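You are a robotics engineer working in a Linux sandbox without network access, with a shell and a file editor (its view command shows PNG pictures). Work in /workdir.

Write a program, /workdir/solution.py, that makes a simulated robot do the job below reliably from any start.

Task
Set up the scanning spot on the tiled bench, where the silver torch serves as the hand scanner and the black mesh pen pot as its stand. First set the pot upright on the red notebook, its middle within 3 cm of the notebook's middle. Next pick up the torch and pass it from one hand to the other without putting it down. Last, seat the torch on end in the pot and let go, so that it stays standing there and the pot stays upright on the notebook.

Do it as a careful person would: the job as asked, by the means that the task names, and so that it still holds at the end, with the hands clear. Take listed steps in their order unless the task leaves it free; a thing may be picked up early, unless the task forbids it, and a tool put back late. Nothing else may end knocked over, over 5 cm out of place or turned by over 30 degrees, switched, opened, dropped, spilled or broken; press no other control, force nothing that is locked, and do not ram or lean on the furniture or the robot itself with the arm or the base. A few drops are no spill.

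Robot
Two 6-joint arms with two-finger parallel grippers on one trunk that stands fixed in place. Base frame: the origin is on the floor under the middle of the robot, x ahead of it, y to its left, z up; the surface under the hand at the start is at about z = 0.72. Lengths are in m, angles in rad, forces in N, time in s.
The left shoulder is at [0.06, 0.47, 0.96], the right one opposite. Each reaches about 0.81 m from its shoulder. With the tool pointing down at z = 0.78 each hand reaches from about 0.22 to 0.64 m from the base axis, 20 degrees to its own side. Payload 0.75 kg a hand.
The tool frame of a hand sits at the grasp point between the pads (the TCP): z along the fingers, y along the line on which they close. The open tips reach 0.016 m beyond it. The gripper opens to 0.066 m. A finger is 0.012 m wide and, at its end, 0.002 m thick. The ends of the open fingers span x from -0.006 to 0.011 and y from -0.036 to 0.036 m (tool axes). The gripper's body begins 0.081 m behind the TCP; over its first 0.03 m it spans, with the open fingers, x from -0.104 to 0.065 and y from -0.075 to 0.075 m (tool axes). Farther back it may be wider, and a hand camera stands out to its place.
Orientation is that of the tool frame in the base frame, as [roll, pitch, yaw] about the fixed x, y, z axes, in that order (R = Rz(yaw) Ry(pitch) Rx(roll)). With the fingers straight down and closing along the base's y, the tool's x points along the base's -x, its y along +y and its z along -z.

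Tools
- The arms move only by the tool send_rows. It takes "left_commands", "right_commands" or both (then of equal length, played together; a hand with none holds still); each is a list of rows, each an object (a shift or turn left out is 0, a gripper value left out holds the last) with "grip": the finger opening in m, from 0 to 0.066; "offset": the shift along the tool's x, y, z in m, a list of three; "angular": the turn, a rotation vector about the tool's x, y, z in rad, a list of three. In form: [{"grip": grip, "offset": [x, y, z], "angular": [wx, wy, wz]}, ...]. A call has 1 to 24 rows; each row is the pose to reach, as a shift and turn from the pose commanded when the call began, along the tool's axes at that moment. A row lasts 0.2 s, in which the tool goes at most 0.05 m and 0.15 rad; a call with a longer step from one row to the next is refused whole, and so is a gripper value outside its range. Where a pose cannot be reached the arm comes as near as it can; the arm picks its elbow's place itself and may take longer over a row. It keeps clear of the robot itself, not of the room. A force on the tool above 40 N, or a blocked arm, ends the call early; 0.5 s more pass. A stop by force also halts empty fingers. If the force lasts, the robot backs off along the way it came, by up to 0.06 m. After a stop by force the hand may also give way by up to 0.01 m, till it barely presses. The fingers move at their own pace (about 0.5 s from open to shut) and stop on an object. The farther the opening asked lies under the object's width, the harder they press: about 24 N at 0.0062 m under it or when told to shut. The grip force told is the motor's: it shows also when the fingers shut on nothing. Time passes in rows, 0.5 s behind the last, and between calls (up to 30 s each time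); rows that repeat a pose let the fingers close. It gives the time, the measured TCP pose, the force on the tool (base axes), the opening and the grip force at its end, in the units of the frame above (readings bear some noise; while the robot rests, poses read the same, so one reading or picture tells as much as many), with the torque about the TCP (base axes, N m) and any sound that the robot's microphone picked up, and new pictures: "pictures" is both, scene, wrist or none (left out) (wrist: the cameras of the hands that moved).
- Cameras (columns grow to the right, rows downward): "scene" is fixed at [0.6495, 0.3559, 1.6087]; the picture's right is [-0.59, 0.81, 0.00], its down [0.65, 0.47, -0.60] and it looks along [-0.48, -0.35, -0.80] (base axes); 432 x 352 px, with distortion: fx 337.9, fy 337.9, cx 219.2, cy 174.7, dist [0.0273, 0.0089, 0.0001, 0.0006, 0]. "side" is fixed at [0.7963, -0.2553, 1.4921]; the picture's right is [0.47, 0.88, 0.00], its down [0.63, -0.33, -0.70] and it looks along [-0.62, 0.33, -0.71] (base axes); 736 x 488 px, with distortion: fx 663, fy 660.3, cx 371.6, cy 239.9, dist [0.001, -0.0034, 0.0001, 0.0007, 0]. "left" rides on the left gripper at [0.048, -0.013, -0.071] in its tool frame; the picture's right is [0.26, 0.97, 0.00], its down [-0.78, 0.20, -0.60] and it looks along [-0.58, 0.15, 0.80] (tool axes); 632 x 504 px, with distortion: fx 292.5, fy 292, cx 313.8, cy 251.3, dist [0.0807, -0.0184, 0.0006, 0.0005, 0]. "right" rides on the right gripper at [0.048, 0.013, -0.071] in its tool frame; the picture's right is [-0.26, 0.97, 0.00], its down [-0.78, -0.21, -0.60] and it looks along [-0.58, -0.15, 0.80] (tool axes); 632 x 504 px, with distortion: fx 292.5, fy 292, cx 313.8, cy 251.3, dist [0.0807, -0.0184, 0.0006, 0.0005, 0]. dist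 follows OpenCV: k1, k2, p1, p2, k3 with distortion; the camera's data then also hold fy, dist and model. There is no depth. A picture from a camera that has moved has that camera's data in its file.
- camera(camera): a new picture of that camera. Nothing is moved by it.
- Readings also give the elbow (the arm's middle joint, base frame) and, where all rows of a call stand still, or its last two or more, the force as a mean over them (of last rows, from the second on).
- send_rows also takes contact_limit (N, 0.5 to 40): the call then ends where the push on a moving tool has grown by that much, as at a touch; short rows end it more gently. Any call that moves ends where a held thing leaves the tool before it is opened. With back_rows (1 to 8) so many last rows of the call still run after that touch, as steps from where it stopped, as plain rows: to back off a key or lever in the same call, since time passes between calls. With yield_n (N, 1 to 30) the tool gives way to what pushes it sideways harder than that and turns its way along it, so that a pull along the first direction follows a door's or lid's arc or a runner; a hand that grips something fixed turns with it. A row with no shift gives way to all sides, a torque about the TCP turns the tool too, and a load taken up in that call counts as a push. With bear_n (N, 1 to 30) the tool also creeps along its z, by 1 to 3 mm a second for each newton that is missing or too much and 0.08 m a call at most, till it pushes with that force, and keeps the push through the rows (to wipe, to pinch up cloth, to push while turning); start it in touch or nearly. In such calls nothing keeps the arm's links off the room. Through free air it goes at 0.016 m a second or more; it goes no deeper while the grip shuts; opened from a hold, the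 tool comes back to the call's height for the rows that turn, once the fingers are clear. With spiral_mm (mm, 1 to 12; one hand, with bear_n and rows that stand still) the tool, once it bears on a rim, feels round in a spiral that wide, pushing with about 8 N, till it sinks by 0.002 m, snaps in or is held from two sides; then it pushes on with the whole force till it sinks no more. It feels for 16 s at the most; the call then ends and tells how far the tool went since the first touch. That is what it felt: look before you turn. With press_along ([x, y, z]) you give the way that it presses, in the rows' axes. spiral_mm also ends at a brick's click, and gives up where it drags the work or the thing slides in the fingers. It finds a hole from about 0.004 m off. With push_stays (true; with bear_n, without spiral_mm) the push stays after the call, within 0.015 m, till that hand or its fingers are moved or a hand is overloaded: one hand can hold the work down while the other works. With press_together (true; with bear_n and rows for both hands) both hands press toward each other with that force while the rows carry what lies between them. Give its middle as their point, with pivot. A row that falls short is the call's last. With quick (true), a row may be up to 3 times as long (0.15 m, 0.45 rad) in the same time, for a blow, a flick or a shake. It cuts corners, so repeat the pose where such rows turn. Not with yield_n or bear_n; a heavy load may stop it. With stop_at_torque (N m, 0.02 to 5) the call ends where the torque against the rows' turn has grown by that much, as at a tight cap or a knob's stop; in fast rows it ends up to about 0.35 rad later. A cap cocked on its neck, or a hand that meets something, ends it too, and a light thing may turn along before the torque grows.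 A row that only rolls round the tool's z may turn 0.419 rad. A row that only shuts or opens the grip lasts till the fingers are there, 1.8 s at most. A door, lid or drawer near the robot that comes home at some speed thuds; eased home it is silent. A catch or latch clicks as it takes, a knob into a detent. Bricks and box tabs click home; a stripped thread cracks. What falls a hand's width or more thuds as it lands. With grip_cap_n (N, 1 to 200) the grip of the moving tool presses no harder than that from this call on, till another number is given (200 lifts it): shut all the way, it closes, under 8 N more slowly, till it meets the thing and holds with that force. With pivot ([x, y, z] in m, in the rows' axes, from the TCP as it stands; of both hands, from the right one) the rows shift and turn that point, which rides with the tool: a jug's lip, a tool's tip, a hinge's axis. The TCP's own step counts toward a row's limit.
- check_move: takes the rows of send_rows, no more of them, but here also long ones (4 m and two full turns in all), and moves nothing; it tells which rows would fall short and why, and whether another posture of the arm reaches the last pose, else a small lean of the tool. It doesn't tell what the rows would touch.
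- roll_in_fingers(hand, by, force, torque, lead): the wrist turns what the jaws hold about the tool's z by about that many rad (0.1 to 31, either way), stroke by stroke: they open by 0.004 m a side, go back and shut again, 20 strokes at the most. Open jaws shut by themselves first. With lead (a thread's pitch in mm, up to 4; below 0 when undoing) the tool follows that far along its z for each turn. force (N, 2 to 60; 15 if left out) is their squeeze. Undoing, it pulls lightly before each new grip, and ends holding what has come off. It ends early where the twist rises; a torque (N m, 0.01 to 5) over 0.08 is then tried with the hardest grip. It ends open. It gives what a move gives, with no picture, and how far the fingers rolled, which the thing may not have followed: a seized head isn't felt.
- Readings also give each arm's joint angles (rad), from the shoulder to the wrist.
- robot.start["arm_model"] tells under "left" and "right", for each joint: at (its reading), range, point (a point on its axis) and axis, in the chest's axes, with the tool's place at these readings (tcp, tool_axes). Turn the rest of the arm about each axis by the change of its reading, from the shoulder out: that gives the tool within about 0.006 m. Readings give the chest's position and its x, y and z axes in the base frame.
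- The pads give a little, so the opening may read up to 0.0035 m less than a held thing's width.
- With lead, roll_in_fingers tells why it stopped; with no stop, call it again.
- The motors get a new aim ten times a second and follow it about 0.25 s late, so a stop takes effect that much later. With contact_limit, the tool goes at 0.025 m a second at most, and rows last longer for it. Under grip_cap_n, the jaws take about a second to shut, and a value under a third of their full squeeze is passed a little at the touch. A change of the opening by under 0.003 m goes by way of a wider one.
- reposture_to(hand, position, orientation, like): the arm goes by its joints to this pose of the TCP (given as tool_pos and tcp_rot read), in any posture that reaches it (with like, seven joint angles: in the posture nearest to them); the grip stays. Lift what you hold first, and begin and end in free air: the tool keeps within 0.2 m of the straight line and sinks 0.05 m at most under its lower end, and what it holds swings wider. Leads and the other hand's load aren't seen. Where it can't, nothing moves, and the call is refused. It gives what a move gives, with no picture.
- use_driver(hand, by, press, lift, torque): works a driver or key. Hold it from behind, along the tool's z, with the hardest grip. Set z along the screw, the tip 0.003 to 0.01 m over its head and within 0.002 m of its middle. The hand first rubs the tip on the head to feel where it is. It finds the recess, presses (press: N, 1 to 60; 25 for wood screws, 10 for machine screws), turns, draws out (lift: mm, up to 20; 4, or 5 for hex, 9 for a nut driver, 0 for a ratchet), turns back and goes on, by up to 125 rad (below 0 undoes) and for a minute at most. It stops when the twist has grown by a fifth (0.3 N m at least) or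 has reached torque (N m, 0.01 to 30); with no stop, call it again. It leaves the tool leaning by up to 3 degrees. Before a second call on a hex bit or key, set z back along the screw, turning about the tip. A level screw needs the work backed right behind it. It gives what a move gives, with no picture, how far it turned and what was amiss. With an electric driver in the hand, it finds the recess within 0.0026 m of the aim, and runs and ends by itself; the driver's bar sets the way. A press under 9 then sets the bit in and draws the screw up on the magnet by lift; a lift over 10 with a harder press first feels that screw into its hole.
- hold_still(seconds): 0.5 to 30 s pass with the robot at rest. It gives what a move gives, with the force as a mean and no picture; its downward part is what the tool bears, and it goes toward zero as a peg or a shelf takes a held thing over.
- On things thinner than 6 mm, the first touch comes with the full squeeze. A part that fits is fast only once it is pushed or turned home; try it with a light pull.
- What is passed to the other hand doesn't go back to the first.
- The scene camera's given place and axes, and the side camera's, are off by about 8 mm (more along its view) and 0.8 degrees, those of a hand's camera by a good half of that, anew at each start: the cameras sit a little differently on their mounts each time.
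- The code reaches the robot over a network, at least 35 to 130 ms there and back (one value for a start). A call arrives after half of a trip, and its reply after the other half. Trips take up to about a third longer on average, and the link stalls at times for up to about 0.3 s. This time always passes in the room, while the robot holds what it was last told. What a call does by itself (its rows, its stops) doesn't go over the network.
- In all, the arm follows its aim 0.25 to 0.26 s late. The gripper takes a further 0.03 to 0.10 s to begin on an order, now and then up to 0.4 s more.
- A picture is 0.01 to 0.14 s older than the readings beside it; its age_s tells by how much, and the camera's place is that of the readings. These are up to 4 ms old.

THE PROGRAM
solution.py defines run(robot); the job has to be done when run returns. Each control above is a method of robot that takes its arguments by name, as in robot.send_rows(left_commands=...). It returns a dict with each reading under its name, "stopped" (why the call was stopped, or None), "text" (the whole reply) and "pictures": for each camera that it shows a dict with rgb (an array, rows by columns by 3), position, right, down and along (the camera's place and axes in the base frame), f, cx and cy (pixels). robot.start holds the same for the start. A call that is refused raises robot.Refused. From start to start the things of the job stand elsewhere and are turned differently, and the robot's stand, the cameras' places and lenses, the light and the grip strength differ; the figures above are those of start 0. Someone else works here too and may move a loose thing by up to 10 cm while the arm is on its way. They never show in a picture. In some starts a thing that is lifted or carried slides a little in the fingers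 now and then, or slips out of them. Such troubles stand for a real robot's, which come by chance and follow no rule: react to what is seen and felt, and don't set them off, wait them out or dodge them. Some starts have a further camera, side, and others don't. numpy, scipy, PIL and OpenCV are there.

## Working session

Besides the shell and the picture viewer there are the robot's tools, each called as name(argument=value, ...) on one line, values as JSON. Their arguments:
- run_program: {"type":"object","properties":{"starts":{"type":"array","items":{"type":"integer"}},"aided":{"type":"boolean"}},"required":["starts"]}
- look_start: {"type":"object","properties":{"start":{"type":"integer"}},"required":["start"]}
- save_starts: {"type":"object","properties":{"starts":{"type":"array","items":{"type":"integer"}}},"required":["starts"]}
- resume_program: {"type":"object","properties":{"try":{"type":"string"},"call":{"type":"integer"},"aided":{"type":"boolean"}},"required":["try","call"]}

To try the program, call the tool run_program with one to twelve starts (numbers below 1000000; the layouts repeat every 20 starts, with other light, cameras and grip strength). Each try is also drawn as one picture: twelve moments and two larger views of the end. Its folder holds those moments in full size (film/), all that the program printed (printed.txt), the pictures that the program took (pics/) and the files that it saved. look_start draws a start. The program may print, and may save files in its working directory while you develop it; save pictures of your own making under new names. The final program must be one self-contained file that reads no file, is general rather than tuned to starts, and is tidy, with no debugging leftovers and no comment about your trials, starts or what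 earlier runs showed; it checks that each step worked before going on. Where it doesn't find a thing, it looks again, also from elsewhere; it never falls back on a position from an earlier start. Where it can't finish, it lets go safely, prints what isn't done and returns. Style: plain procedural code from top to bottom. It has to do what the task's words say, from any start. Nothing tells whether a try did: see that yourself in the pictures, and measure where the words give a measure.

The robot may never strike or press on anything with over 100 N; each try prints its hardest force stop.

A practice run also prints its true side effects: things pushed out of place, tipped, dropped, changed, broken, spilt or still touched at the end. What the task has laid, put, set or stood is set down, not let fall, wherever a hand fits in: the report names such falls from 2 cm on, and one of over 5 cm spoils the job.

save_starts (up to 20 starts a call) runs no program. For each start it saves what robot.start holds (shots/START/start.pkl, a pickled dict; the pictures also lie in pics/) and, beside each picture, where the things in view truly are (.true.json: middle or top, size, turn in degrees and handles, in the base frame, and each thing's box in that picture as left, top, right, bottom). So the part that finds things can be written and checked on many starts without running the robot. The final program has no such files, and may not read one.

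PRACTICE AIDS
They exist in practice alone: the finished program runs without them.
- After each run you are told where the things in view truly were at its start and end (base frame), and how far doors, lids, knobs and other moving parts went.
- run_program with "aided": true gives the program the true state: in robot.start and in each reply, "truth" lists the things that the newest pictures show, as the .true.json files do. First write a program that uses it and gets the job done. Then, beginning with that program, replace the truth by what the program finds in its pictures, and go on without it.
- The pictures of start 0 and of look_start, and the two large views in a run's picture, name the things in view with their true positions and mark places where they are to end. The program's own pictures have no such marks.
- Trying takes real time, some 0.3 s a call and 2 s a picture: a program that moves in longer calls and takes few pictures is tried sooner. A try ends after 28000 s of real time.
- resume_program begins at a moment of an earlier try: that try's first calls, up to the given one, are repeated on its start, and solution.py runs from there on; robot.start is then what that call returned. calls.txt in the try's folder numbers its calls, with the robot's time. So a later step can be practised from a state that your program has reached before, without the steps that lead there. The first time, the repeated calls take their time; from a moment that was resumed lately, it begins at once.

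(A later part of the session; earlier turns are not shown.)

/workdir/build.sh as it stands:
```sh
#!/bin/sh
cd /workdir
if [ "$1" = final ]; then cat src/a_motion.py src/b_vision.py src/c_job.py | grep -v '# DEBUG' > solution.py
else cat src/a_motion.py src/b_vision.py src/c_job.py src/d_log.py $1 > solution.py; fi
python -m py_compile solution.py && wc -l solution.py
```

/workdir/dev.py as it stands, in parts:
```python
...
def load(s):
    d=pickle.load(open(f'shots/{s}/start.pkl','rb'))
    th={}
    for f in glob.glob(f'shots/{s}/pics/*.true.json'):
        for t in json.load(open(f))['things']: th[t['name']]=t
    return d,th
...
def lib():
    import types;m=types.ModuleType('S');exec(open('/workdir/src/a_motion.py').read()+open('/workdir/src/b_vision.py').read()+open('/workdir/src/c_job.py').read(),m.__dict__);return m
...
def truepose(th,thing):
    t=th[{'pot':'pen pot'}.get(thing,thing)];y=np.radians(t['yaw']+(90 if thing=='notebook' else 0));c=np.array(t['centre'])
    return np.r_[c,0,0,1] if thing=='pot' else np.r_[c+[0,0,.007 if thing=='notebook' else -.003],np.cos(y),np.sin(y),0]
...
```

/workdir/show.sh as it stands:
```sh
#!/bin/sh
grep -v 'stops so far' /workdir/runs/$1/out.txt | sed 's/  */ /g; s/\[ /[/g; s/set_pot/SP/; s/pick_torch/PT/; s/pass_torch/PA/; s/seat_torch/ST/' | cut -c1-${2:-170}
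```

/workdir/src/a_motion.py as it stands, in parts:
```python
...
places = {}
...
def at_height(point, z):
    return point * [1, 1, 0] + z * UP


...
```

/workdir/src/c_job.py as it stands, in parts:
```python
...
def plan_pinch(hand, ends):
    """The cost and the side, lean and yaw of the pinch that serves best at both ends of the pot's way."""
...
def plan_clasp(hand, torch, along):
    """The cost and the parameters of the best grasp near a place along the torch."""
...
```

run_program(starts=[81,82,83,84,85,86], aided=true)

```text
start 81: the program ran to its end; ended at 159 s after 101 calls; force stops 0; side effects: none; picture: runs/019_start81/film.png
truly, at the start (base frame, m): pen pot middle [0.396, -0.203, 0.769], turned -86.0 degrees; notebook middle [0.305, 0.031, 0.726], turned 6.0 degrees; torch middle [0.296, 0.343, 0.742], turned -158.0 degrees; low wooden cupboard middle [1.047, -0.762, 0.95], turned -90.0 degrees; marker pen middle [0.33, 0.439, 0.729], turned 0.0 degrees; striped cushion middle [0.68, 0.094, 0.75]
truly, at the end (base frame, m): pen pot middle [0.308, 0.044, 0.782], turned -61.0 degrees; notebook middle [0.305, 0.031, 0.726], turned 6.0 degrees; torch middle [0.306, 0.05, 0.819], turned -73.0 degrees; low wooden cupboard middle [1.047, -0.762, 0.95], turned -90.0 degrees; marker pen middle [0.33, 0.439, 0.729], turned 0.0 degrees
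truly, parts that move: first lid wing of the open box turns from 90 (shut) to 0 (open) degrees: 6 at the start, 6 to 6 on the way, 6 at the end; first side wall of the open box turns from 90 (shut) to 0 (open) degrees: 90 at the start, 90 to 90 on the way, 90 at the end; first back ear of the open box turns from 90 (shut) to 0 (open) degrees: 90 at the start, 90 to 90 on the way, 90 at the end
Done.

start 82: the program ran to its end; ended at 177 s after 116 calls; force stops 0; side effects: none; picture: runs/019_start82/film.png
truly, at the start (base frame, m): pen pot middle [0.365, -0.157, 0.769], turned 86.0 degrees; notebook middle [0.399, 0.076, 0.726], turned -10.0 degrees; torch middle [0.412, 0.246, 0.742], turned -169.0 degrees; low wooden cupboard middle [1.147, -1.062, 0.95], turned -90.0 degrees
truly, at the end (base frame, m): pen pot middle [0.395, 0.088, 0.782], turned 114.0 degrees; notebook middle [0.399, 0.076, 0.726], turned -10.0 degrees; torch middle [0.391, 0.092, 0.819], turned -72.0 degrees; low wooden cupboard middle [1.147, -1.062, 0.95], turned -90.0 degrees; tuck flap of the open box middle [0.483, 0.53, 0.884], turned to 4.0 degrees (shut 90.0, open 0.0); first lid wing of the open box middle [0.473, 0.444, 0.819], turned to 6.0 degrees (shut 90.0, open 0.0); first side wall of the open box middle [0.415, 0.458, 0.748], turned to 90.0 degrees (shut 90.0, open 0.0); rim fold of the open box middle [0.364, 0.53, 0.775], turned to 90.0 degrees (shut 90.0, open 0.0); marker pen middle [0.43, 0.419, 0.729], turned 0.0 degrees; locking flap of the open box middle [0.366, 0.53, 0.748], turned to 90.0 degrees (shut 90.0, open 0.0); back wall of the open box middle [0.468, 0.53, 0.748], turned to 90.0 degrees (shut 90.0, open 0.0); open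 cardboard box middle [0.415, 0.53, 0.721], turned -180.0 degrees
truly, parts that move: first lid wing of the open box turns from 90 (shut) to 0 (open) degrees: 6 at the start, 6 to 6 on the way, 6 at the end; first side wall of the open box turns from 90 (shut) to 0 (open) degrees: 90 at the start, 90 to 90 on the way, 90 at the end; first front ear of the open box turns from 90 (shut) to 0 (open) degrees: 90 at the start, 90 to 90 on the way, 90 at the end; tuck flap of the open box turns from 90 (shut) to 0 (open) degrees: 4 at the start, 4 to 4 on the way, 4 at the end; rim fold of the open box turns from 90 (shut) to 0 (open) degrees: 90 at the start, 90 to 90 on the way, 90 at the end; locking flap of the open box turns from 90 (shut) to 0 (open) degrees: 90 at the start, 90 to 90 on the way, 90 at the end; front wall of the open box turns from 90 (shut) to 0 (open) degrees: 90 at the start, 90 to 90 on the way, 90 at the end; back wall of the open box turns from 90 (shut) to 0 (open) degrees: 90 at the start, 90 to 90 on the way, 90 at the end
Trying again: the pot is not where it was.
Done.

start 83: the program ran to its end; ended at 141 s after 92 calls; force stops 0; side effects: none; picture: runs/019_start83/film.png
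truly, at the start (base frame, m): pen pot middle [0.323, -0.211, 0.769], turned 63.0 degrees; notebook middle [0.447, 0.014, 0.726], turned 46.0 degrees; torch middle [0.562, 0.148, 0.742], turned 123.0 degrees; low wooden cupboard middle [0.202, -1.208, 0.95], turned -135.0 degrees; striped cushion middle [0.547, -0.344, 0.75]; marker pen middle [0.606, 0.21, 0.729], turned -45.0 degrees
truly, at the end (base frame, m): pen pot middle [0.452, 0.012, 0.782], turned 58.0 degrees; notebook middle [0.447, 0.014, 0.726], turned 46.0 degrees; torch middle [0.453, 0.015, 0.819], turned -97.0 degrees; low wooden cupboard middle [0.202, -1.208, 0.95], turned -135.0 degrees; striped cushion middle [0.547, -0.344, 0.75]; marker pen middle [0.606, 0.21, 0.729], turned -45.0 degrees
truly, parts that move: first lid wing of the open box turns from 90 (shut) to 0 (open) degrees: 6 at the start, 6 to 6 on the way, 6 at the end; first side wall of the open box turns from 90 (shut) to 0 (open) degrees: 90 at the start, 90 to 90 on the way, 90 at the end; tuck flap of the open box turns from 90 (shut) to 0 (open) degrees: 4 at the start, 4 to 4 on the way, 4 at the end; lid of the open box turns from 90 (shut) to -10 (open) degrees: -8 at the start, -8 to -8 on the way, -8 at the end; first front ear of the open box turns from 90 (shut) to 0 (open) degrees: 90 at the start, 90 to 90 on the way, 90 at the end; first back ear of the open box turns from 90 (shut) to 0 (open) degrees: 90 at the start, 90 to 90 on the way, 90 at the end; rim fold of the open box turns from 90 (shut) to 0 (open) degrees: 90 at the start, 90 to 90 on the way, 90 at the end; front wall of the open box turns from 90 (shut) to 0 (open) degrees: 90 at the start, 90 to 90 on the way, 90 at the end
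Done.

start 84: the program ran to its end; ended at 166 s after 102 calls; force stops 0; side effects: none; picture: runs/019_start84/film.png
truly, at the start (base frame, m): pen pot middle [0.342, -0.019, 0.769], turned -105.0 degrees; notebook middle [0.285, 0.193, 0.726], turned 73.0 degrees; torch middle [0.322, 0.488, 0.742], turned -135.0 degrees; low wooden cupboard middle [0.997, -0.762, 0.95], turned -90.0 degrees; striped cushion middle [0.63, 0.094, 0.75]; marker pen middle [0.28, 0.586, 0.729], turned 0.0 degrees
truly, at the end (base frame, m): pen pot middle [0.288, 0.188, 0.782], turned -91.0 degrees; notebook middle [0.285, 0.193, 0.726], turned 73.0 degrees; torch middle [0.28, 0.195, 0.819], turned -51.0 degrees; low wooden cupboard middle [0.997, -0.762, 0.95], turned -90.0 degrees
truly, parts that move: first lid wing of the open box turns from 90 (shut) to 0 (open) degrees: 6 at the start, 6 to 6 on the way, 6 at the end; first side wall of the open box turns from 90 (shut) to 0 (open) degrees: 90 at the start, 90 to 90 on the way, 90 at the end; tuck flap of the open box turns from 90 (shut) to 0 (open) degrees: 4 at the start, 4 to 4 on the way, 4 at the end; lid of the open box turns from 90 (shut) to -10 (open) degrees: -8 at the start, -8 to -8 on the way, -8 at the end; rim fold of the open box turns from 90 (shut) to 0 (open) degrees: 90 at the start, 90 to 90 on the way, 90 at the end; locking flap of the open box turns from 90 (shut) to 0 (open) degrees: 90 at the start, 90 to 90 on the way, 90 at the end; front wall of the open box turns from 90 (shut) to 0 (open) degrees: 90 at the start, 90 to 90 on the way, 90 at the end; back wall of the open box turns from 90 (shut) to 0 (open) degrees: 90 at the start, 90 to 90 on the way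, 90 at the end
Done.

start 85: the program ran to its end; ended at 160 s after 104 calls; force stops 0; side effects: none; picture: runs/019_start85/film.png
truly, at the start (base frame, m): pen pot middle [0.333, -0.203, 0.769], turned -131.0 degrees; notebook middle [0.428, 0.008, 0.726], turned 99.0 degrees; torch middle [0.629, 0.206, 0.742], turned 176.0 degrees; low wooden cupboard middle [0.237, -1.173, 0.95], turned -135.0 degrees
truly, at the end (base frame, m): pen pot middle [0.426, 0.016, 0.782], turned -126.0 degrees; notebook middle [0.428, 0.008, 0.726], turned 99.0 degrees; torch middle [0.424, 0.02, 0.819], turned -81.0 degrees; low wooden cupboard middle [0.237, -1.173, 0.95], turned -135.0 degrees; striped cushion middle [0.583, -0.309, 0.75]
truly, parts that move: first lid wing of the open box turns from 90 (shut) to 0 (open) degrees: 6 at the start, 6 to 6 on the way, 6 at the end; first side wall of the open box turns from 90 (shut) to 0 (open) degrees: 90 at the start, 90 to 90 on the way, 90 at the end; tuck flap of the open box turns from 90 (shut) to 0 (open) degrees: 4 at the start, 4 to 4 on the way, 4 at the end; lid of the open box turns from 90 (shut) to -10 (open) degrees: -8 at the start, -8 to -8 on the way, -8 at the end; rim fold of the open box turns from 90 (shut) to 0 (open) degrees: 90 at the start, 90 to 90 on the way, 90 at the end; locking flap of the open box turns from 90 (shut) to 0 (open) degrees: 90 at the start, 90 to 90 on the way, 90 at the end; front wall of the open box turns from 90 (shut) to 0 (open) degrees: 90 at the start, 90 to 90 on the way, 90 at the end; first front ear of the open box turns from 90 (shut) to 0 (open) degrees: 90 at the start, 90 to 90 on the way, 90 at the end
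Done.

start 86: the program ran to its end; ended at 196 s after 119 calls; force stops 0; side effects: none; picture: runs/019_start86/film.png
truly, at the start (base frame, m): pen pot middle [0.33, -0.078, 0.769], turned -175.0 degrees; notebook middle [0.536, 0.147, 0.726], turned -112.0 degrees; torch middle [0.716, 0.23, 0.742], turned -69.0 degrees; low wooden cupboard middle [0.237, -1.173, 0.95], turned -135.0 degrees; striped cushion middle [0.582, -0.309, 0.75]
truly, at the end (base frame, m): pen pot middle [0.526, 0.131, 0.782], turned -126.0 degrees; notebook middle [0.536, 0.147, 0.726], turned -112.0 degrees; torch middle [0.526, 0.138, 0.819], turned -105.0 degrees; low wooden cupboard middle [0.237, -1.173, 0.95], turned -135.0 degrees; striped cushion middle [0.582, -0.309, 0.75]
truly, parts that move: first lid wing of the open box turns from 90 (shut) to 0 (open) degrees: 6 at the start, 6 to 6 on the way, 6 at the end; first side wall of the open box turns from 90 (shut) to 0 (open) degrees: 90 at the start, 90 to 90 on the way, 90 at the end; tuck flap of the open box turns from 90 (shut) to 0 (open) degrees: 4 at the start, 4 to 4 on the way, 4 at the end; lid of the open box turns from 90 (shut) to -10 (open) degrees: -8 at the start, -8 to -8 on the way, -8 at the end; rim fold of the open box turns from 90 (shut) to 0 (open) degrees: 90 at the start, 90 to 90 on the way, 90 at the end; locking flap of the open box turns from 90 (shut) to 0 (open) degrees: 90 at the start, 90 to 90 on the way, 90 at the end; front wall of the open box turns from 90 (shut) to 0 (open) degrees: 90 at the start, 90 to 90 on the way, 90 at the end; back wall of the open box turns from 90 (shut) to 0 (open) degrees: 90 at the start, 90 to 90 on the way, 90 at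 the end
Trying again: the pot is not where it was.
Done.
```

```bash
cd /workdir && cat sim.py t13.py dev.py; for s in 81 82 83 84 85 86; do ./show.sh 019_start$s | grep -E 'FIT.*find|PLAN plan_clasp' | cut -c1-120; echo; done
```

```text
from dev import *
import sys,collections,io,contextlib
from multiprocessing import Pool
from scipy.spatial.transform import Rotation as R
def one(seed):
    S=lib();S.RNG=np.random.default_rng(seed);rng=np.random.default_rng(seed);d,th=load(seed%20)
    T={k:truepose(th,k) for k in('pot','notebook','torch')};T['torch'][5]=.05
    if seed>=20:
        k=['pot','torch'][seed//20%2]
        for _ in range(99):
            c=T[k][:3]+np.r_[rng.uniform(-.07,.07,2),0]
            if S.norm((c-T['notebook'][:3])[:2])>.17 and .27<c[0]<.72: T[k][:3]=c;break
        a=rng.uniform(0,7);T['torch'][3:5]=np.cos(a),np.sin(a)
    S.readings.update(d);Q={h:S.joints(h) for h in S.SIDE};G={h:.066 for h in S.SIDE};H={};W={};info={}
    def rd():
        r={'stopped':None}
        for h in Q:
            _,_,p,m=S.forward(h,Q[h]);r.update({h+'_tool_pos':p,h+'_tcp_rot':R.from_matrix(m).as_euler('xyz'),h+'_joint angles':np.insert(Q[h]*S.JOINT_SIGN[h],2,0),h+'_grip_width':G[h],h+'_gripper_force':20*(G[h]<.04)})
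        return r
    def tag():
        f=sys._getframe();n=[]
        while f: n.append(f.f_code.co_name);f=f.f_back
        return '>'.join(x for x in n[::-1] if x in('set_pot','pick_torch','pass_torch','seat_torch','torch_stands','park','travel','withdraw','line_up','pot_offset','find','lay_down'))
    def put(h,q,t):
        Q[h]=q;_,_,p,m=S.forward(h,q);o=S.OTHER[h];load=[[0,s*(G[h]/2+.004),z,.012] for s in(1,-1) for z in(.005,-.018)]
        if h in H:
            k,x=H[h];T[k]=np.r_[p+m@x[:3],m@x[3:]]
            if k=='torch': load+=list(S.torch_balls(x))
        b=S.arm_balls(h,q,load);g={'arm':S.gap_between(S.arm_balls(h,q,load[:4]),S.arm_balls(o,Q[o],[[0,0,-.01,.025]])),'floor':(S.arm_balls(h,q)[0][:,2]-S.arm_balls(h,q)[1]).min()-.72 if 'travel' not in t else (b[0][:,2]-b[1]).min()-.78,'deck':S.room(b,0)}
        if 'travel' in t or not t.startswith(('set_pot','seat_torch')): g['pot']=(np.hypot(np.maximum(S.norm((b[0]-T['pot'][:3])[:,:2])-.04,0),np.maximum(b[0][:,2]-T['pot'][2]-.049,0))-b[1]).min()
        if 'travel' in t and H.get(h,[0])[0]!='torch': tb=S.torch_balls(T['torch']);g['torch']=S.gap_between(b,(tb[:,:3],tb[:,3]))
        for k,v in g.items(): W[t,k]=min(W.get((t,k),9),v)
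    class Rob:
        start=d
        class Refused(Exception): pass
        def reposture_to(s,hand,position,orientation,like):
            a=Q[hand];b=np.delete(like,2)*S.JOINT_SIGN[hand];t=tag();info['n']=info.get('n',0)+1
            for u in np.linspace(0,1,20): put(hand,a+u*(b-a),t)
            return rd()
        def send_rows(s,bear_n=0,press_along=0,**k):
            h=list(k)[0][:-9];_,_,p,m=S.forward(h,Q[h]);t=tag()
            for r in k[h+'_commands']:
                if 'offset' in r:
                    q=S.inverse(h,p+m@r['offset'],m@R.from_rotvec(r['angular']).as_matrix())[0];f=q.copy();f[4]*=-1;f[[3,5]]=(q[[3,5]])%(2*np.pi)-np.pi
                    q=min((q,f),key=lambda x:S.norm(x-Q[h]));W[t,'q5']=min(W.get((t,'q5'),9),abs(q[4])/5);W[t,'lim']=min(W.get((t,'lim'),9),np.minimum(q-S.JOINT_LOW,S.JOINT_HIGH-q).min()+.02);put(h,q,t)
                if 'grip' in r:
                    G[h]=r['grip'];H.pop(h,0)
                    if not r['grip']:
                        n=min(('pot','torch'),key=lambda n:S.norm(T[n][:3]-p));H[h]=n,np.r_[(T[n][:3]-p)@m,T[n][3:]@m];G[h]={'pot':.004,'torch':.026}[n]
                        if 'pass' in t: info['pass']=T[n].round(2)
            if bear_n: s.send_rows(**{h+'_commands':[dict(offset=np.array([0,0,-(T[H[h][0]][2]-{'pot':.782,'torch':.819}[H[h][0]] if h in H else p[2]-.736)])@m,angular=[0,0,0])]})
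            return rd()
    S.look=lambda r,c:dict(place=np.array([.3,0,1.1]),axes=np.eye(3));S.fit_lens=lambda *a:np.zeros(3)
    S.fit_resting=S.fit_near=lambda thing,*a,**k:(T[thing].copy(),.9)
    o=io.StringIO()
    with contextlib.redirect_stdout(o): S.run(Rob())
    return W,o.getvalue(),info
if __name__=='__main__':
    N=int(sys.argv[1]);O=Pool(2).map(one,range(N));bad=0;A=collections.defaultdict(list)
    for i,(W,o,_) in enumerate(O):
        if o!='Done.\n' and (bad:=bad+1)<6: print(i,o[:70].replace('\n','|'),o[-20:].strip())
        for k,v in W.items(): A[k].append((round(v*1000),i))
    for k,v in sorted(A.items()):
        v.sort()
        if v[0][0]<(35 if k[1] not in('q5','lim') else 20): print(*k,' '.join(f'{a}@{b}' for a,b in v[:4]),'med',v[len(v)//2][0])
    P=np.array([o[2]['pass'] for o in O if 'pass' in o[2]]);print('repos',np.mean([o[2]['n'] for o in O]),'pass z',np.percentile(P[:,2],[0,50,90,100]),'x',np.percentile(P[:,0],[0,10,50]))
from dev import *
S=lib()
for s in range(20):
    d,th=load(s);pot=truepose(th,'pot');b=truepose(th,'notebook');t=truepose(th,'torch');goal=np.r_[b[:2],.782,0,0,1]
    c=sorted(S.plan_pinch(h,(pot,goal)) for h in S.SIDE)
    S.places['pot']=S.at_height(b[:3],S.BOOK_Z)
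    k=min(S.plan_clasp(h,t,.009) for h in S.SIDE)
    oth={n[:7]:np.round(v['centre'][:2],2).tolist() for n,v in th.items() if n in('striped cushion','marker pen','lid of the open box')}
    print(s,'side' in d['pictures'],'p',pot[:2].round(2),'b',b[:2].round(2),'t',t[:2].round(2),c[0][1][0],round(c[0][0],1),int(np.degrees(c[0][2][1])),round(c[1][0],1),k[1][0],round(k[0],1),'seat',round(min(S.plan_seat(S.OTHER[k[1]],S.tail_hold(p))[0] for p in np.radians(np.arange(5,46,5))),1),oth)
import pickle,json,glob,numpy as np,cv2
from mont import mont
def load(s):
    d=pickle.load(open(f'shots/{s}/start.pkl','rb'))
    th={}
    for f in glob.glob(f'shots/{s}/pics/*.true.json'):
        for t in json.load(open(f))['things']: th[t['name']]=t
    return d,th
def proj(p,X):
    R=np.array([p['right'],p['down'],p['along']]);c=(np.asarray(X)-p['position'])@R.T
    x=c[...,0]/c[...,2];y=c[...,1]/c[...,2];r2=x*x+y*y;k1,k2,p1,p2,k3=p['dist'];g=1+k1*r2+k2*r2*r2
    return np.stack([p['f']*(x*g+2*p1*x*y+p2*(r2+2*x*x))+p['cx'],p['fy']*(y*g+p1*(r2+2*y*y)+2*p2*x*y)+p['cy']],-1)
def poly(im,uv,col,k=1,closed=True):
    uv=np.clip(uv,-3000,3000)
    cv2.polylines(im,[np.int32(((uv+.5)*k-.5)*16)],closed,col,1,cv2.LINE_AA,4)
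def truth_overlay(p,th,k=1):
    im=cv2.resize(p['rgb'][...,::-1].copy(),None,fx=k,fy=k,interpolation=cv2.INTER_CUBIC)
    a=np.linspace(0,2*np.pi,60);c=np.array(th['pen pot']['centre'])
    for dz in(-.049,.049): poly(im,proj(p,c+np.stack([.04*np.cos(a),.04*np.sin(a),0*a+dz],1)),(0,255,0),k)
    for n,dz in(('notebook',.0065),('torch',0)):
        t=th[n];y=np.radians(t['yaw']);u=np.array([np.cos(y),np.sin(y),0]);v=np.array([-u[1],u[0],0])
        poly(im,proj(p,np.array([np.array(t['centre'])+[0,0,dz]+i*u*t['size'][0]/2+j*v*t['size'][1]/2 for i,j in((1,1),(1,-1),(-1,-1),(-1,1))])),(0,255,0),k)
    return im
def log(run):
    L=pickle.load(open(f'runs/{run}/log.pkl','rb'))
    for e in L:
        e['pic']['rgb']=cv2.imdecode(e['pic']['png'],1);e['th']={t['name']:t for t in e['readings'].get('truth',[])}
    return L
def lib():
    import types;m=types.ModuleType('S');exec(open('/workdir/src/a_motion.py').read()+open('/workdir/src/b_vision.py').read()+open('/workdir/src/c_job.py').read(),m.__dict__);return m
def pts2d(S,thing,v,pose):
    m=((pose[:3]-v['place'])@v['axes'].T)[None];a=(pose[3:]@v['axes'].T)[None]
    if thing=='notebook':
        P=m+S.BOOK_PROBES[:40,:2]*[1.04,1.03]@np.stack([S.unit(np.cross(a[0],v['axes'][:,2])),a[0]])
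    else: P=S.outline(thing,m,a)[0][0]
    return (P@v['matrix'].T)[:,:2]/np.maximum(P[:,2:],1e-3)
def draw(S,v,items,size=330,crop=True,gamma=.7):
    U=[pts2d(S,t,v,p) for t,p in items];im=(255*(v['rgb'][...,::-1]/255)**gamma).astype(np.uint8);H,W=im.shape[:2]
    A=np.clip(np.vstack(U),0,[W,H]) if crop else np.array([[0,0],[W,H]]);c=(A.min(0)+A.max(0))/2;r=np.ptp(A,axis=0).max()/2*(1.15 if crop else 1)+10;k=size/2/r
    im=cv2.warpAffine(im,np.float32([[k,0,size/2-k*c[0]],[0,k,size/2-k*c[1]]]),(size,size),flags=cv2.INTER_CUBIC)
    for u,col in zip(U,[(0,255,0),(255,255,0),(0,255,255)]):
        for p in np.clip((u-c)*k+size/2,-99,2000): cv2.circle(im,tuple(int(x*8) for x in p),8,col,-1,cv2.LINE_AA,3)
    return im
def truepose(th,thing):
    t=th[{'pot':'pen pot'}.get(thing,thing)];y=np.radians(t['yaw']+(90 if thing=='notebook' else 0));c=np.array(t['centre'])
    return np.r_[c,0,0,1] if thing=='pot' else np.r_[c+[0,0,.007 if thing=='notebook' else -.003],np.cos(y),np.sin(y),0]
np.set_printoptions(suppress=True,linewidth=200)
 FIT #0 scene SP>find notebook 0.68 [297 27 743] [-0.1 0.99 0.02] err [-8 -4 17]
 FIT #1 left SP>find>look_at notebook 0.88 [299 50 732] [0.1 -0.99 -0.06] err [-6 19 6]
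 FIT #2 scene SP>find pot 0.74 [392 -202 787] [0.05 0.02 1. ] err [-4 1 18]
 FIT #3 right SP>find>look_at pot 0.62 [383 -215 767] [0.03 0.01 1. ] err [-13 -12 -2]
 FIT #9 scene PT>find torch 0.69 [279 341 749] [-0.94 -0.34 0.01] err [-17 -2 7]
 FIT #10 left PT>find>look_at torch 0.49 [283 347 723] [-0.93 -0.35 0.05] err [-13 4 -19]
 PLAN plan_clasp [0.054, 'left', [0.009, 3.142, -0.087, 0.0]]
 PLAN plan_clasp [1332.471, 'right', [0.015, 3.142, 0.785, 0.436]]

 FIT #0 scene SP>find notebook 0.81 [412 84 738] [-0.17 -0.99 -0. ] err [13 8 12]
 FIT #1 left SP>find>look_at notebook 0.90 [406 71 735] [-0.18 -0.98 -0. ] err [7 -5 9]
 FIT #2 scene SP>find pot 0.71 [373 -145 770] [0.01 0.01 1. ] err [8 12 1]
 FIT #3 right SP>find>look_at pot 0.65 [357 -149 777] [0.02 -0.07 1. ] err [-8 8 8]
 FIT #6 scene SP>find notebook 0.80 [412 84 738] [0.17 0.99 0. ] err [13 8 12]
 FIT #7 left SP>find>look_at notebook 0.91 [406 72 735] [0.18 0.98 -0. ] err [7 -4 9]
 FIT #8 scene SP>find pot 0.72 [409 -202 770] [0.02 0.01 1. ] err [6 12 1]
 FIT #9 right SP>find>look_at pot 0.65 [397 -204 775] [0.01 -0.07 1. ] err [-6 10 6]
 FIT #15 scene PT>find torch 0.65 [415 252 738] [-0.98 -0.17 -0.01] err [3 6 -4]
 FIT #16 left PT>find>look_at torch 0.55 [424 242 731] [-0.98 -0.16 0.09] err [12 -4 -11]
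 PLAN plan_clasp [0.011, 'left', [0.009, 3.142, 0.0, 0.0]]
 PLAN plan_clasp [416.405, 'right', [0.015, 3.142, 0.785, 0.436]]

 FIT #0 scene SP>find notebook 0.83 [462 11 746] [0.73 -0.68 0.01] err [15 -3 20]
 FIT #1 left SP>find>look_at notebook 0.84 [442 6 738] [0.78 -0.63 -0.02] err [-5 -8 12]
 FIT #2 scene SP>find pot 0.66 [336 -214 780] [0.02 0.03 1. ] err [13 -3 11]
 FIT #3 right SP>find>look_at pot 0.67 [320 -213 774] [0. -0.03 1. ] err [-3 -2 5]
 FIT #8 scene PT>find torch 0.48 [565 140 739] [-0.57 0.82 0.02] err [3 -8 -3]
 FIT #9 left PT>find>look_at torch 0.59 [558 137 738] [-0.61 0.79 0.05] err [-4 -11 -4]
 PLAN plan_clasp [0.386, 'left', [0.009, 3.142, 0.349, 0.0]]
 PLAN plan_clasp [771.582, 'right', [-0.011, 3.142, -0.262, 0.436]]

 FIT #0 scene SP>find notebook 0.83 [308 202 743] [-0.95 0.31 0.02] err [23 9 17]
 FIT #1 left SP>find>look_at notebook 0.85 [307 209 732] [-0.95 0.3 -0.02] err [22 16 6]
 FIT #2 scene SP>find pot 0.70 [357 -7 778] [0.01 -0.02 1. ] err [15 12 9]
 FIT #3 right SP>find>look_at pot 0.60 [333 -2 778] [0. -0.06 1. ] err [-9 17 9]
 FIT #9 scene PT>find torch 0.60 [329 507 732] [-0.63 -0.76 0.14] err [7 19 -10]
 FIT #10 left PT>find>look_at torch 0.56 [321 521 735] [-0.69 -0.72 0.06] err [-1 33 -7]
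 PLAN plan_clasp [0.029, 'left', [0.009, 3.142, -0.087, 0.0]]
 PLAN plan_clasp [13472.281, 'right', [0.015, 3.142, 0.873, 0.436]]

 FIT #0 scene SP>find notebook 0.67 [423 11 755] [0.99 0.15 -0.08] err [-5 3 29]
 FIT #1 left SP>find>look_at notebook 0.91 [427 -1 741] [0.99 0.17 -0.02] err [-1 -9 15]
 FIT #2 scene SP>find pot 0.53 [319 -218 789] [0.02 0.05 1. ] err [-14 -15 20]
 FIT #3 right SP>find>look_at pot 0.67 [331 -187 781] [-0.01 -0.09 1. ] err [-2 16 12]
 FIT #9 scene PT>find torch 0.44 [621 196 744] [-1. 0.05 0.05] err [-8 -10 2]
 FIT #10 left PT>find>look_at torch 0.47 [639 195 733] [-1. 0.07 -0. ] err [10 -11 -9]
 PLAN plan_clasp [2.18, 'left', [0.015, 3.142, 0.524, -0.087]]
 PLAN plan_clasp [2491.466, 'right', [0.015, 3.142, 0.785, 0.436]]

 FIT #0 scene SP>find notebook 0.79 [554 143 731] [0.93 -0.37 -0. ] err [18 -4 5]
 FIT #1 left SP>find>look_at notebook 0.84 [528 143 730] [0.89 -0.45 -0.02] err [-8 -4 4]
 FIT #2 scene SP>find pot 0.63 [345 -77 762] [0.04 0.03 1. ] err [15 1 -7]
 FIT #3 right SP>find>look_at pot 0.67 [340 -76 773] [-0.03 -0.02 1. ] err [10 2 4]
 FIT #6 scene SP>find notebook 0.79 [554 143 731] [-0.93 0.37 0. ] err [18 -4 5]
 FIT #7 left SP>find>look_at notebook 0.83 [530 142 729] [-0.89 0.45 0.05] err [-6 -5 3]
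 FIT #8 scene SP>find pot 0.47 [295 -109 774] [-0. 0.02 1. ] err [33 12 5]
 FIT #9 right SP>find>look_at pot 0.58 [271 -118 775] [-0.02 -0.02 1. ] err [9 3 6]
 FIT #15 scene PT>find torch 0.56 [723 226 735] [0.34 -0.94 0.03] err [7 -4 -7]
 FIT #16 left PT>find>look_at torch 0.61 [710 227 733] [0.28 -0.96 0.07] err [-6 -3 -9]
 PLAN plan_clasp [17.227, 'left', [-0.011, 3.142, -0.524, -0.436]]
 PLAN plan_clasp [9635.816, 'right', [0.015, 3.142, 0.698, -0.436]]
```

```bash
cd /workdir && python t13.py; cat > t21.py <<'E'
from dev import *
S=lib()
for s in range(20):
    d,th=load(s);b=truepose(th,'notebook');t=truepose(th,'torch');t[5]=.05;pot=truepose(th,'pot');goal=np.r_[b[:2],.782,0,0,1]
    S.places['pot']=S.at_height(b[:3],S.BOOK_Z)
    out=[];o2=[]
    for a in np.radians(np.arange(0,360,45)):
        tt=t.copy();tt[:2]+=.1*np.array([np.cos(a),np.sin(a)])
        out.append(int(min(S.plan_clasp(h,tt,.009) for h in S.SIDE)[0]))
        pp=pot.copy();pp[:2]+=.1*np.array([np.cos(a),np.sin(a)])
        o2.append(int(min(S.plan_pinch(h,(pp,goal)) for h in S.SIDE)[0]))
    print(s,t[:2].round(2),out,pot[:2].round(2),o2)
E
python t21.py
```

```text
0 True p [ 0.29 -0.21] b [0.36 0.09] t [0.4 0.3] r 1.3 20 13.6 l 0.1 seat 0.1 {}
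1 True p [ 0.4 -0.2] b [0.3  0.03] t [0.3  0.34] r 0.0 0 67.4 l 0.0 seat 0.1 {'marker ': [0.33, 0.44]}
2 True p [ 0.36 -0.16] b [0.4  0.08] t [0.41 0.25] r 1.7 25 6.9 l 0.0 seat 0.1 {'marker ': [0.43, 0.42]}
3 True p [ 0.32 -0.21] b [0.45 0.01] t [0.56 0.15] r 0.7 14 23.6 l 0.4 seat 0.1 {'striped': [0.55, -0.34], 'marker ': [0.61, 0.21]}
4 True p [ 0.34 -0.02] b [0.28 0.19] t [0.32 0.49] l 0.0 0 6.6 l 0.0 seat 0.2 {'marker ': [0.28, 0.59], 'striped': [0.63, 0.09]}
5 True p [ 0.33 -0.2 ] b [0.43 0.01] t [0.63 0.21] r 0.3 10 19.5 l 1.2 seat 0.1 {'striped': [0.58, -0.31]}
6 True p [ 0.33 -0.08] b [0.54 0.15] t [0.72 0.23] l 0.5 10 148.7 l 17.2 seat 22.4 {'striped': [0.58, -0.31]}
7 True p [ 0.42 -0.12] b [0.47 0.06] t [0.44 0.24] r 3.4 35 6.7 l 0.1 seat 0.1 {}
8 True p [ 0.49 -0.25] b [0.41 0.08] t [0.49 0.29] r 1.7 25 874.6 l 0.0 seat 0.1 {'marker ': [0.43, 0.38]}
9 True p [0.32 0.05] b [0.33 0.24] t [0.34 0.44] l 0.0 0 82.5 l 0.0 seat 8.5 {'marker ': [0.33, 0.55]}
10 True p [ 0.33 -0.16] b [0.34 0.03] t [0.34 0.35] r 0.1 5 4.7 l 0.1 seat 0.1 {}
11 True p [ 0.31 -0.21] b [0.39 0.02] t [0.53 0.15] r 0.1 5 21.0 l 0.3 seat 0.1 {'striped': [0.55, -0.34], 'marker ': [0.62, 0.23]}
12 True p [ 0.32 -0.15] b [0.42 0.11] t [0.43 0.29] l 3.9 35 4.3 l 0.1 seat 0.1 {'marker ': [0.38, 0.38]}
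13 True p [ 0.35 -0.16] b [ 0.47 -0.04] t [0.58 0.06] r 0.2 5 6.2 l 3.4 seat 0.1 {}
14 True p [ 0.33 -0.14] b [0.48 0.1 ] t [0.63 0.24] l 3.4 35 7.5 l 2.1 seat 0.4 {'striped': [0.58, -0.31]}
15 True p [ 0.32 -0.29] b [ 0.49 -0.  ] t [0.71 0.16] r 1.4 20 339.6 l 15.8 seat 0.1 {}
16 True p [ 0.35 -0.2 ] b [0.38 0.11] t [0.49 0.32] r 2.7 29 19.0 l 0.1 seat 0.1 {}
17 True p [ 0.33 -0.17] b [0.35 0.13] t [0.3  0.38] r 3.5 35 5.9 l 0.2 seat 0.1 {'striped': [0.68, 0.14], 'marker ': [0.33, 0.49]}
18 True p [ 0.23 -0.31] b [ 0.42 -0.02] t [0.55 0.07] r 0.5 0 291.8 l 0.9 seat 0.1 {'striped': [0.62, -0.34], 'marker ': [0.63, 0.17]}
19 True p [ 0.32 -0.17] b [ 0.4  -0.03] t [0.52 0.14] r 0.0 0 5.5 l 0.7 seat 0.1 {'striped': [0.55, -0.34], 'marker ': [0.6, 0.2]}
0 [0.4 0.3] [0, 0, 0, 0, 0, 0, 0, 0] [ 0.29 -0.21] [1, 1, 0, 4, 16, 8, 2, 1]
1 [0.3  0.34] [0, 0, 0, 1, 4, 1, 0, 0] [ 0.4 -0.2] [0, 0, 0, 0, 0, 0, 0, 0]
2 [0.41 0.25] [0, 0, 0, 0, 0, 0, 7, 0] [ 0.36 -0.16] [1, 1, 0, 0, 2, 1, 1, 1]
3 [0.56 0.15] [7, 1, 0, 0, 0, 2, 5, 8] [ 0.32 -0.21] [0, 0, 0, 0, 2, 1, 0, 0]
4 [0.32 0.49] [0, 0, 0, 0, 3, 0, 0, 0] [ 0.34 -0.02] [0, 0, 0, 0, 0, 0, 2, 3]
5 [0.63 0.21] [16, 4, 0, 0, 0, 0, 6, 17] [ 0.33 -0.2 ] [0, 0, 0, 0, 0, 0, 0, 0]
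6 [0.72 0.23] [305, 106, 10, 2, 1, 19, 50, 220] [ 0.33 -0.08] [2, 0, 0, 0, 0, 1, 7, 8]
7 [0.44 0.24] [0, 0, 0, 0, 0, 0, 4, 0] [ 0.42 -0.12] [3, 3, 0, 0, 1, 3, 3, 3]
8 [0.49 0.29] [0, 0, 0, 0, 0, 0, 0, 0] [ 0.49 -0.25] [1, 1, 1, 1, 1, 1, 1, 1]
9 [0.34 0.44] [0, 0, 0, 0, 0, 0, 0, 0] [0.32 0.05] [0, 0, 0, 0, 0, 0, 0, 0]
10 [0.34 0.35] [0, 0, 0, 0, 2, 0, 0, 0] [ 0.33 -0.16] [0, 0, 0, 0, 0, 0, 0, 0]
11 [0.53 0.15] [5, 0, 0, 0, 0, 2, 6, 8] [ 0.31 -0.21] [0, 0, 0, 0, 2, 0, 0, 0]
12 [0.43 0.29] [0, 0, 0, 0, 0, 0, 1, 0] [ 0.32 -0.15] [4, 1, 0, 0, 5, 7, 4, 4]
13 [0.58 0.06] [36, 5, 0, 0, 0, 51, 58, 62] [ 0.35 -0.16] [0, 0, 0, 0, 0, 0, 0, 0]
14 [0.63 0.24] [33, 8, 0, 0, 0, 0, 5, 23] [ 0.33 -0.14] [7, 1, 0, 0, 2, 11, 8, 7]
15 [0.71 0.16] [169, 51, 6, 1, 1, 7, 75, 189] [ 0.32 -0.29] [1, 1, 1, 2, 9, 8, 3, 1]
16 [0.49 0.32] [0, 0, 0, 0, 0, 0, 0, 0] [ 0.35 -0.2 ] [2, 2, 1, 1, 3, 4, 2, 2]
17 [0.3  0.38] [0, 0, 0, 5, 29, 6, 0, 0] [ 0.33 -0.17] [3, 2, 0, 0, 5, 5, 3, 3]
18 [0.55 0.07] [10, 2, 0, 0, 0, 23, 17, 21] [ 0.23 -0.31] [0, 0, 0, 13, 17, 23, 3, 0]
19 [0.52 0.14] [4, 0, 0, 0, 0, 1, 2, 5] [ 0.32 -0.17] [0, 0, 0, 0, 0, 0, 0, 0]
```

```bash
cd /workdir && ./build.sh final && awk 'length>120{print FILENAME":"FNR": "$0}' src/a_motion.py src/b_vision.py src/c_job.py; python -m pyflakes solution.py 2>&1 | head; python - <<'E'
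import ast,re
s=open('/workdir/solution.py').read();t=ast.parse(s)
names=[n.name for n in t.body if isinstance(n,ast.FunctionDef)]+[x.id for n in t.body if isinstance(n,ast.Assign) for tg in n.targets for x in ast.walk(tg) if isinstance(x,ast.Name)]
print([n for n in names if len(re.findall(r'\b'+n+r'\b',s))<2])
print([n.name for n in t.body if isinstance(n,ast.FunctionDef) and not ast.get_docstring(n)])
E
```

```text
956 solution.py
src/a_motion.py:33: FINGER_CORNERS = np.array([[-0.0150, 0.0357, -0.0307], [-0.0002, 0.032, 0.0143], [0.0100, 0.032, 0.0143], [0.0160, 0.045, -0.0157]])
src/b_vision.py:9:     matrix = np.array([[picture["f"], 0, picture["cx"]], [0, picture.get("fy", picture["f"]), picture["cy"]], [0, 0, 1]])
src/b_vision.py:11:     maps = cv2.initUndistortRectifyMap(matrix, np.array(picture.get("dist", np.zeros(5)), float), None, matrix, size, cv2.CV_32F)
src/b_vision.py:16:     return {"rgb": cv2.remap(picture["rgb"], *maps, cv2.INTER_LINEAR, borderMode=cv2.BORDER_REPLICATE).astype(np.float32),
src/c_job.py:100:     travel(robot, hand, inverse(hand, pos - 0.08 * rot[:, 2] + 0.04 * UP, rot, inverse(hand, pos, rot)[0])[0], pot_post())
src/c_job.py:107:         require(score > SEEN_AGAIN and change < leeway and seen[3:] @ pose[3:] > 0.95, f"the {thing} is not where it was")
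src/c_job.py:275:     cost = cost + strain + 0.3 * norm(q - above) ** 2 + crowding(room(arm_balls(hand, q), BENCH_Z + 0.06, pot_post()), 0.02)
src/c_job.py:302:             back, back_strain = inverse(hand, peering(pos, rot, 0.14) if hand == taker else pos - 0.08 * rot[..., 2], rot, q)
src/c_job.py:317:     taken = tail_hold(min(np.radians(np.arange(5, 46, 5)), key=lambda p: plan_seat(taker, tail_hold(p))[0] + 3 * (p - 0.4) ** 2))
python3.13: No module named pyflakes
['run']
['unit', 'norm', 'turned', 'at_height', 'bearing', 'grid', 'tool', 'joints', 'gap_between', 'room', 'send', 'rest_posture', 'edge_match', 'require', 'look', 'pot_post', 'parked', 'park', 'holds', 'in_hand', 'in_room', 'torch_balls', 'grip', 'pot_is_set', 'run']
```

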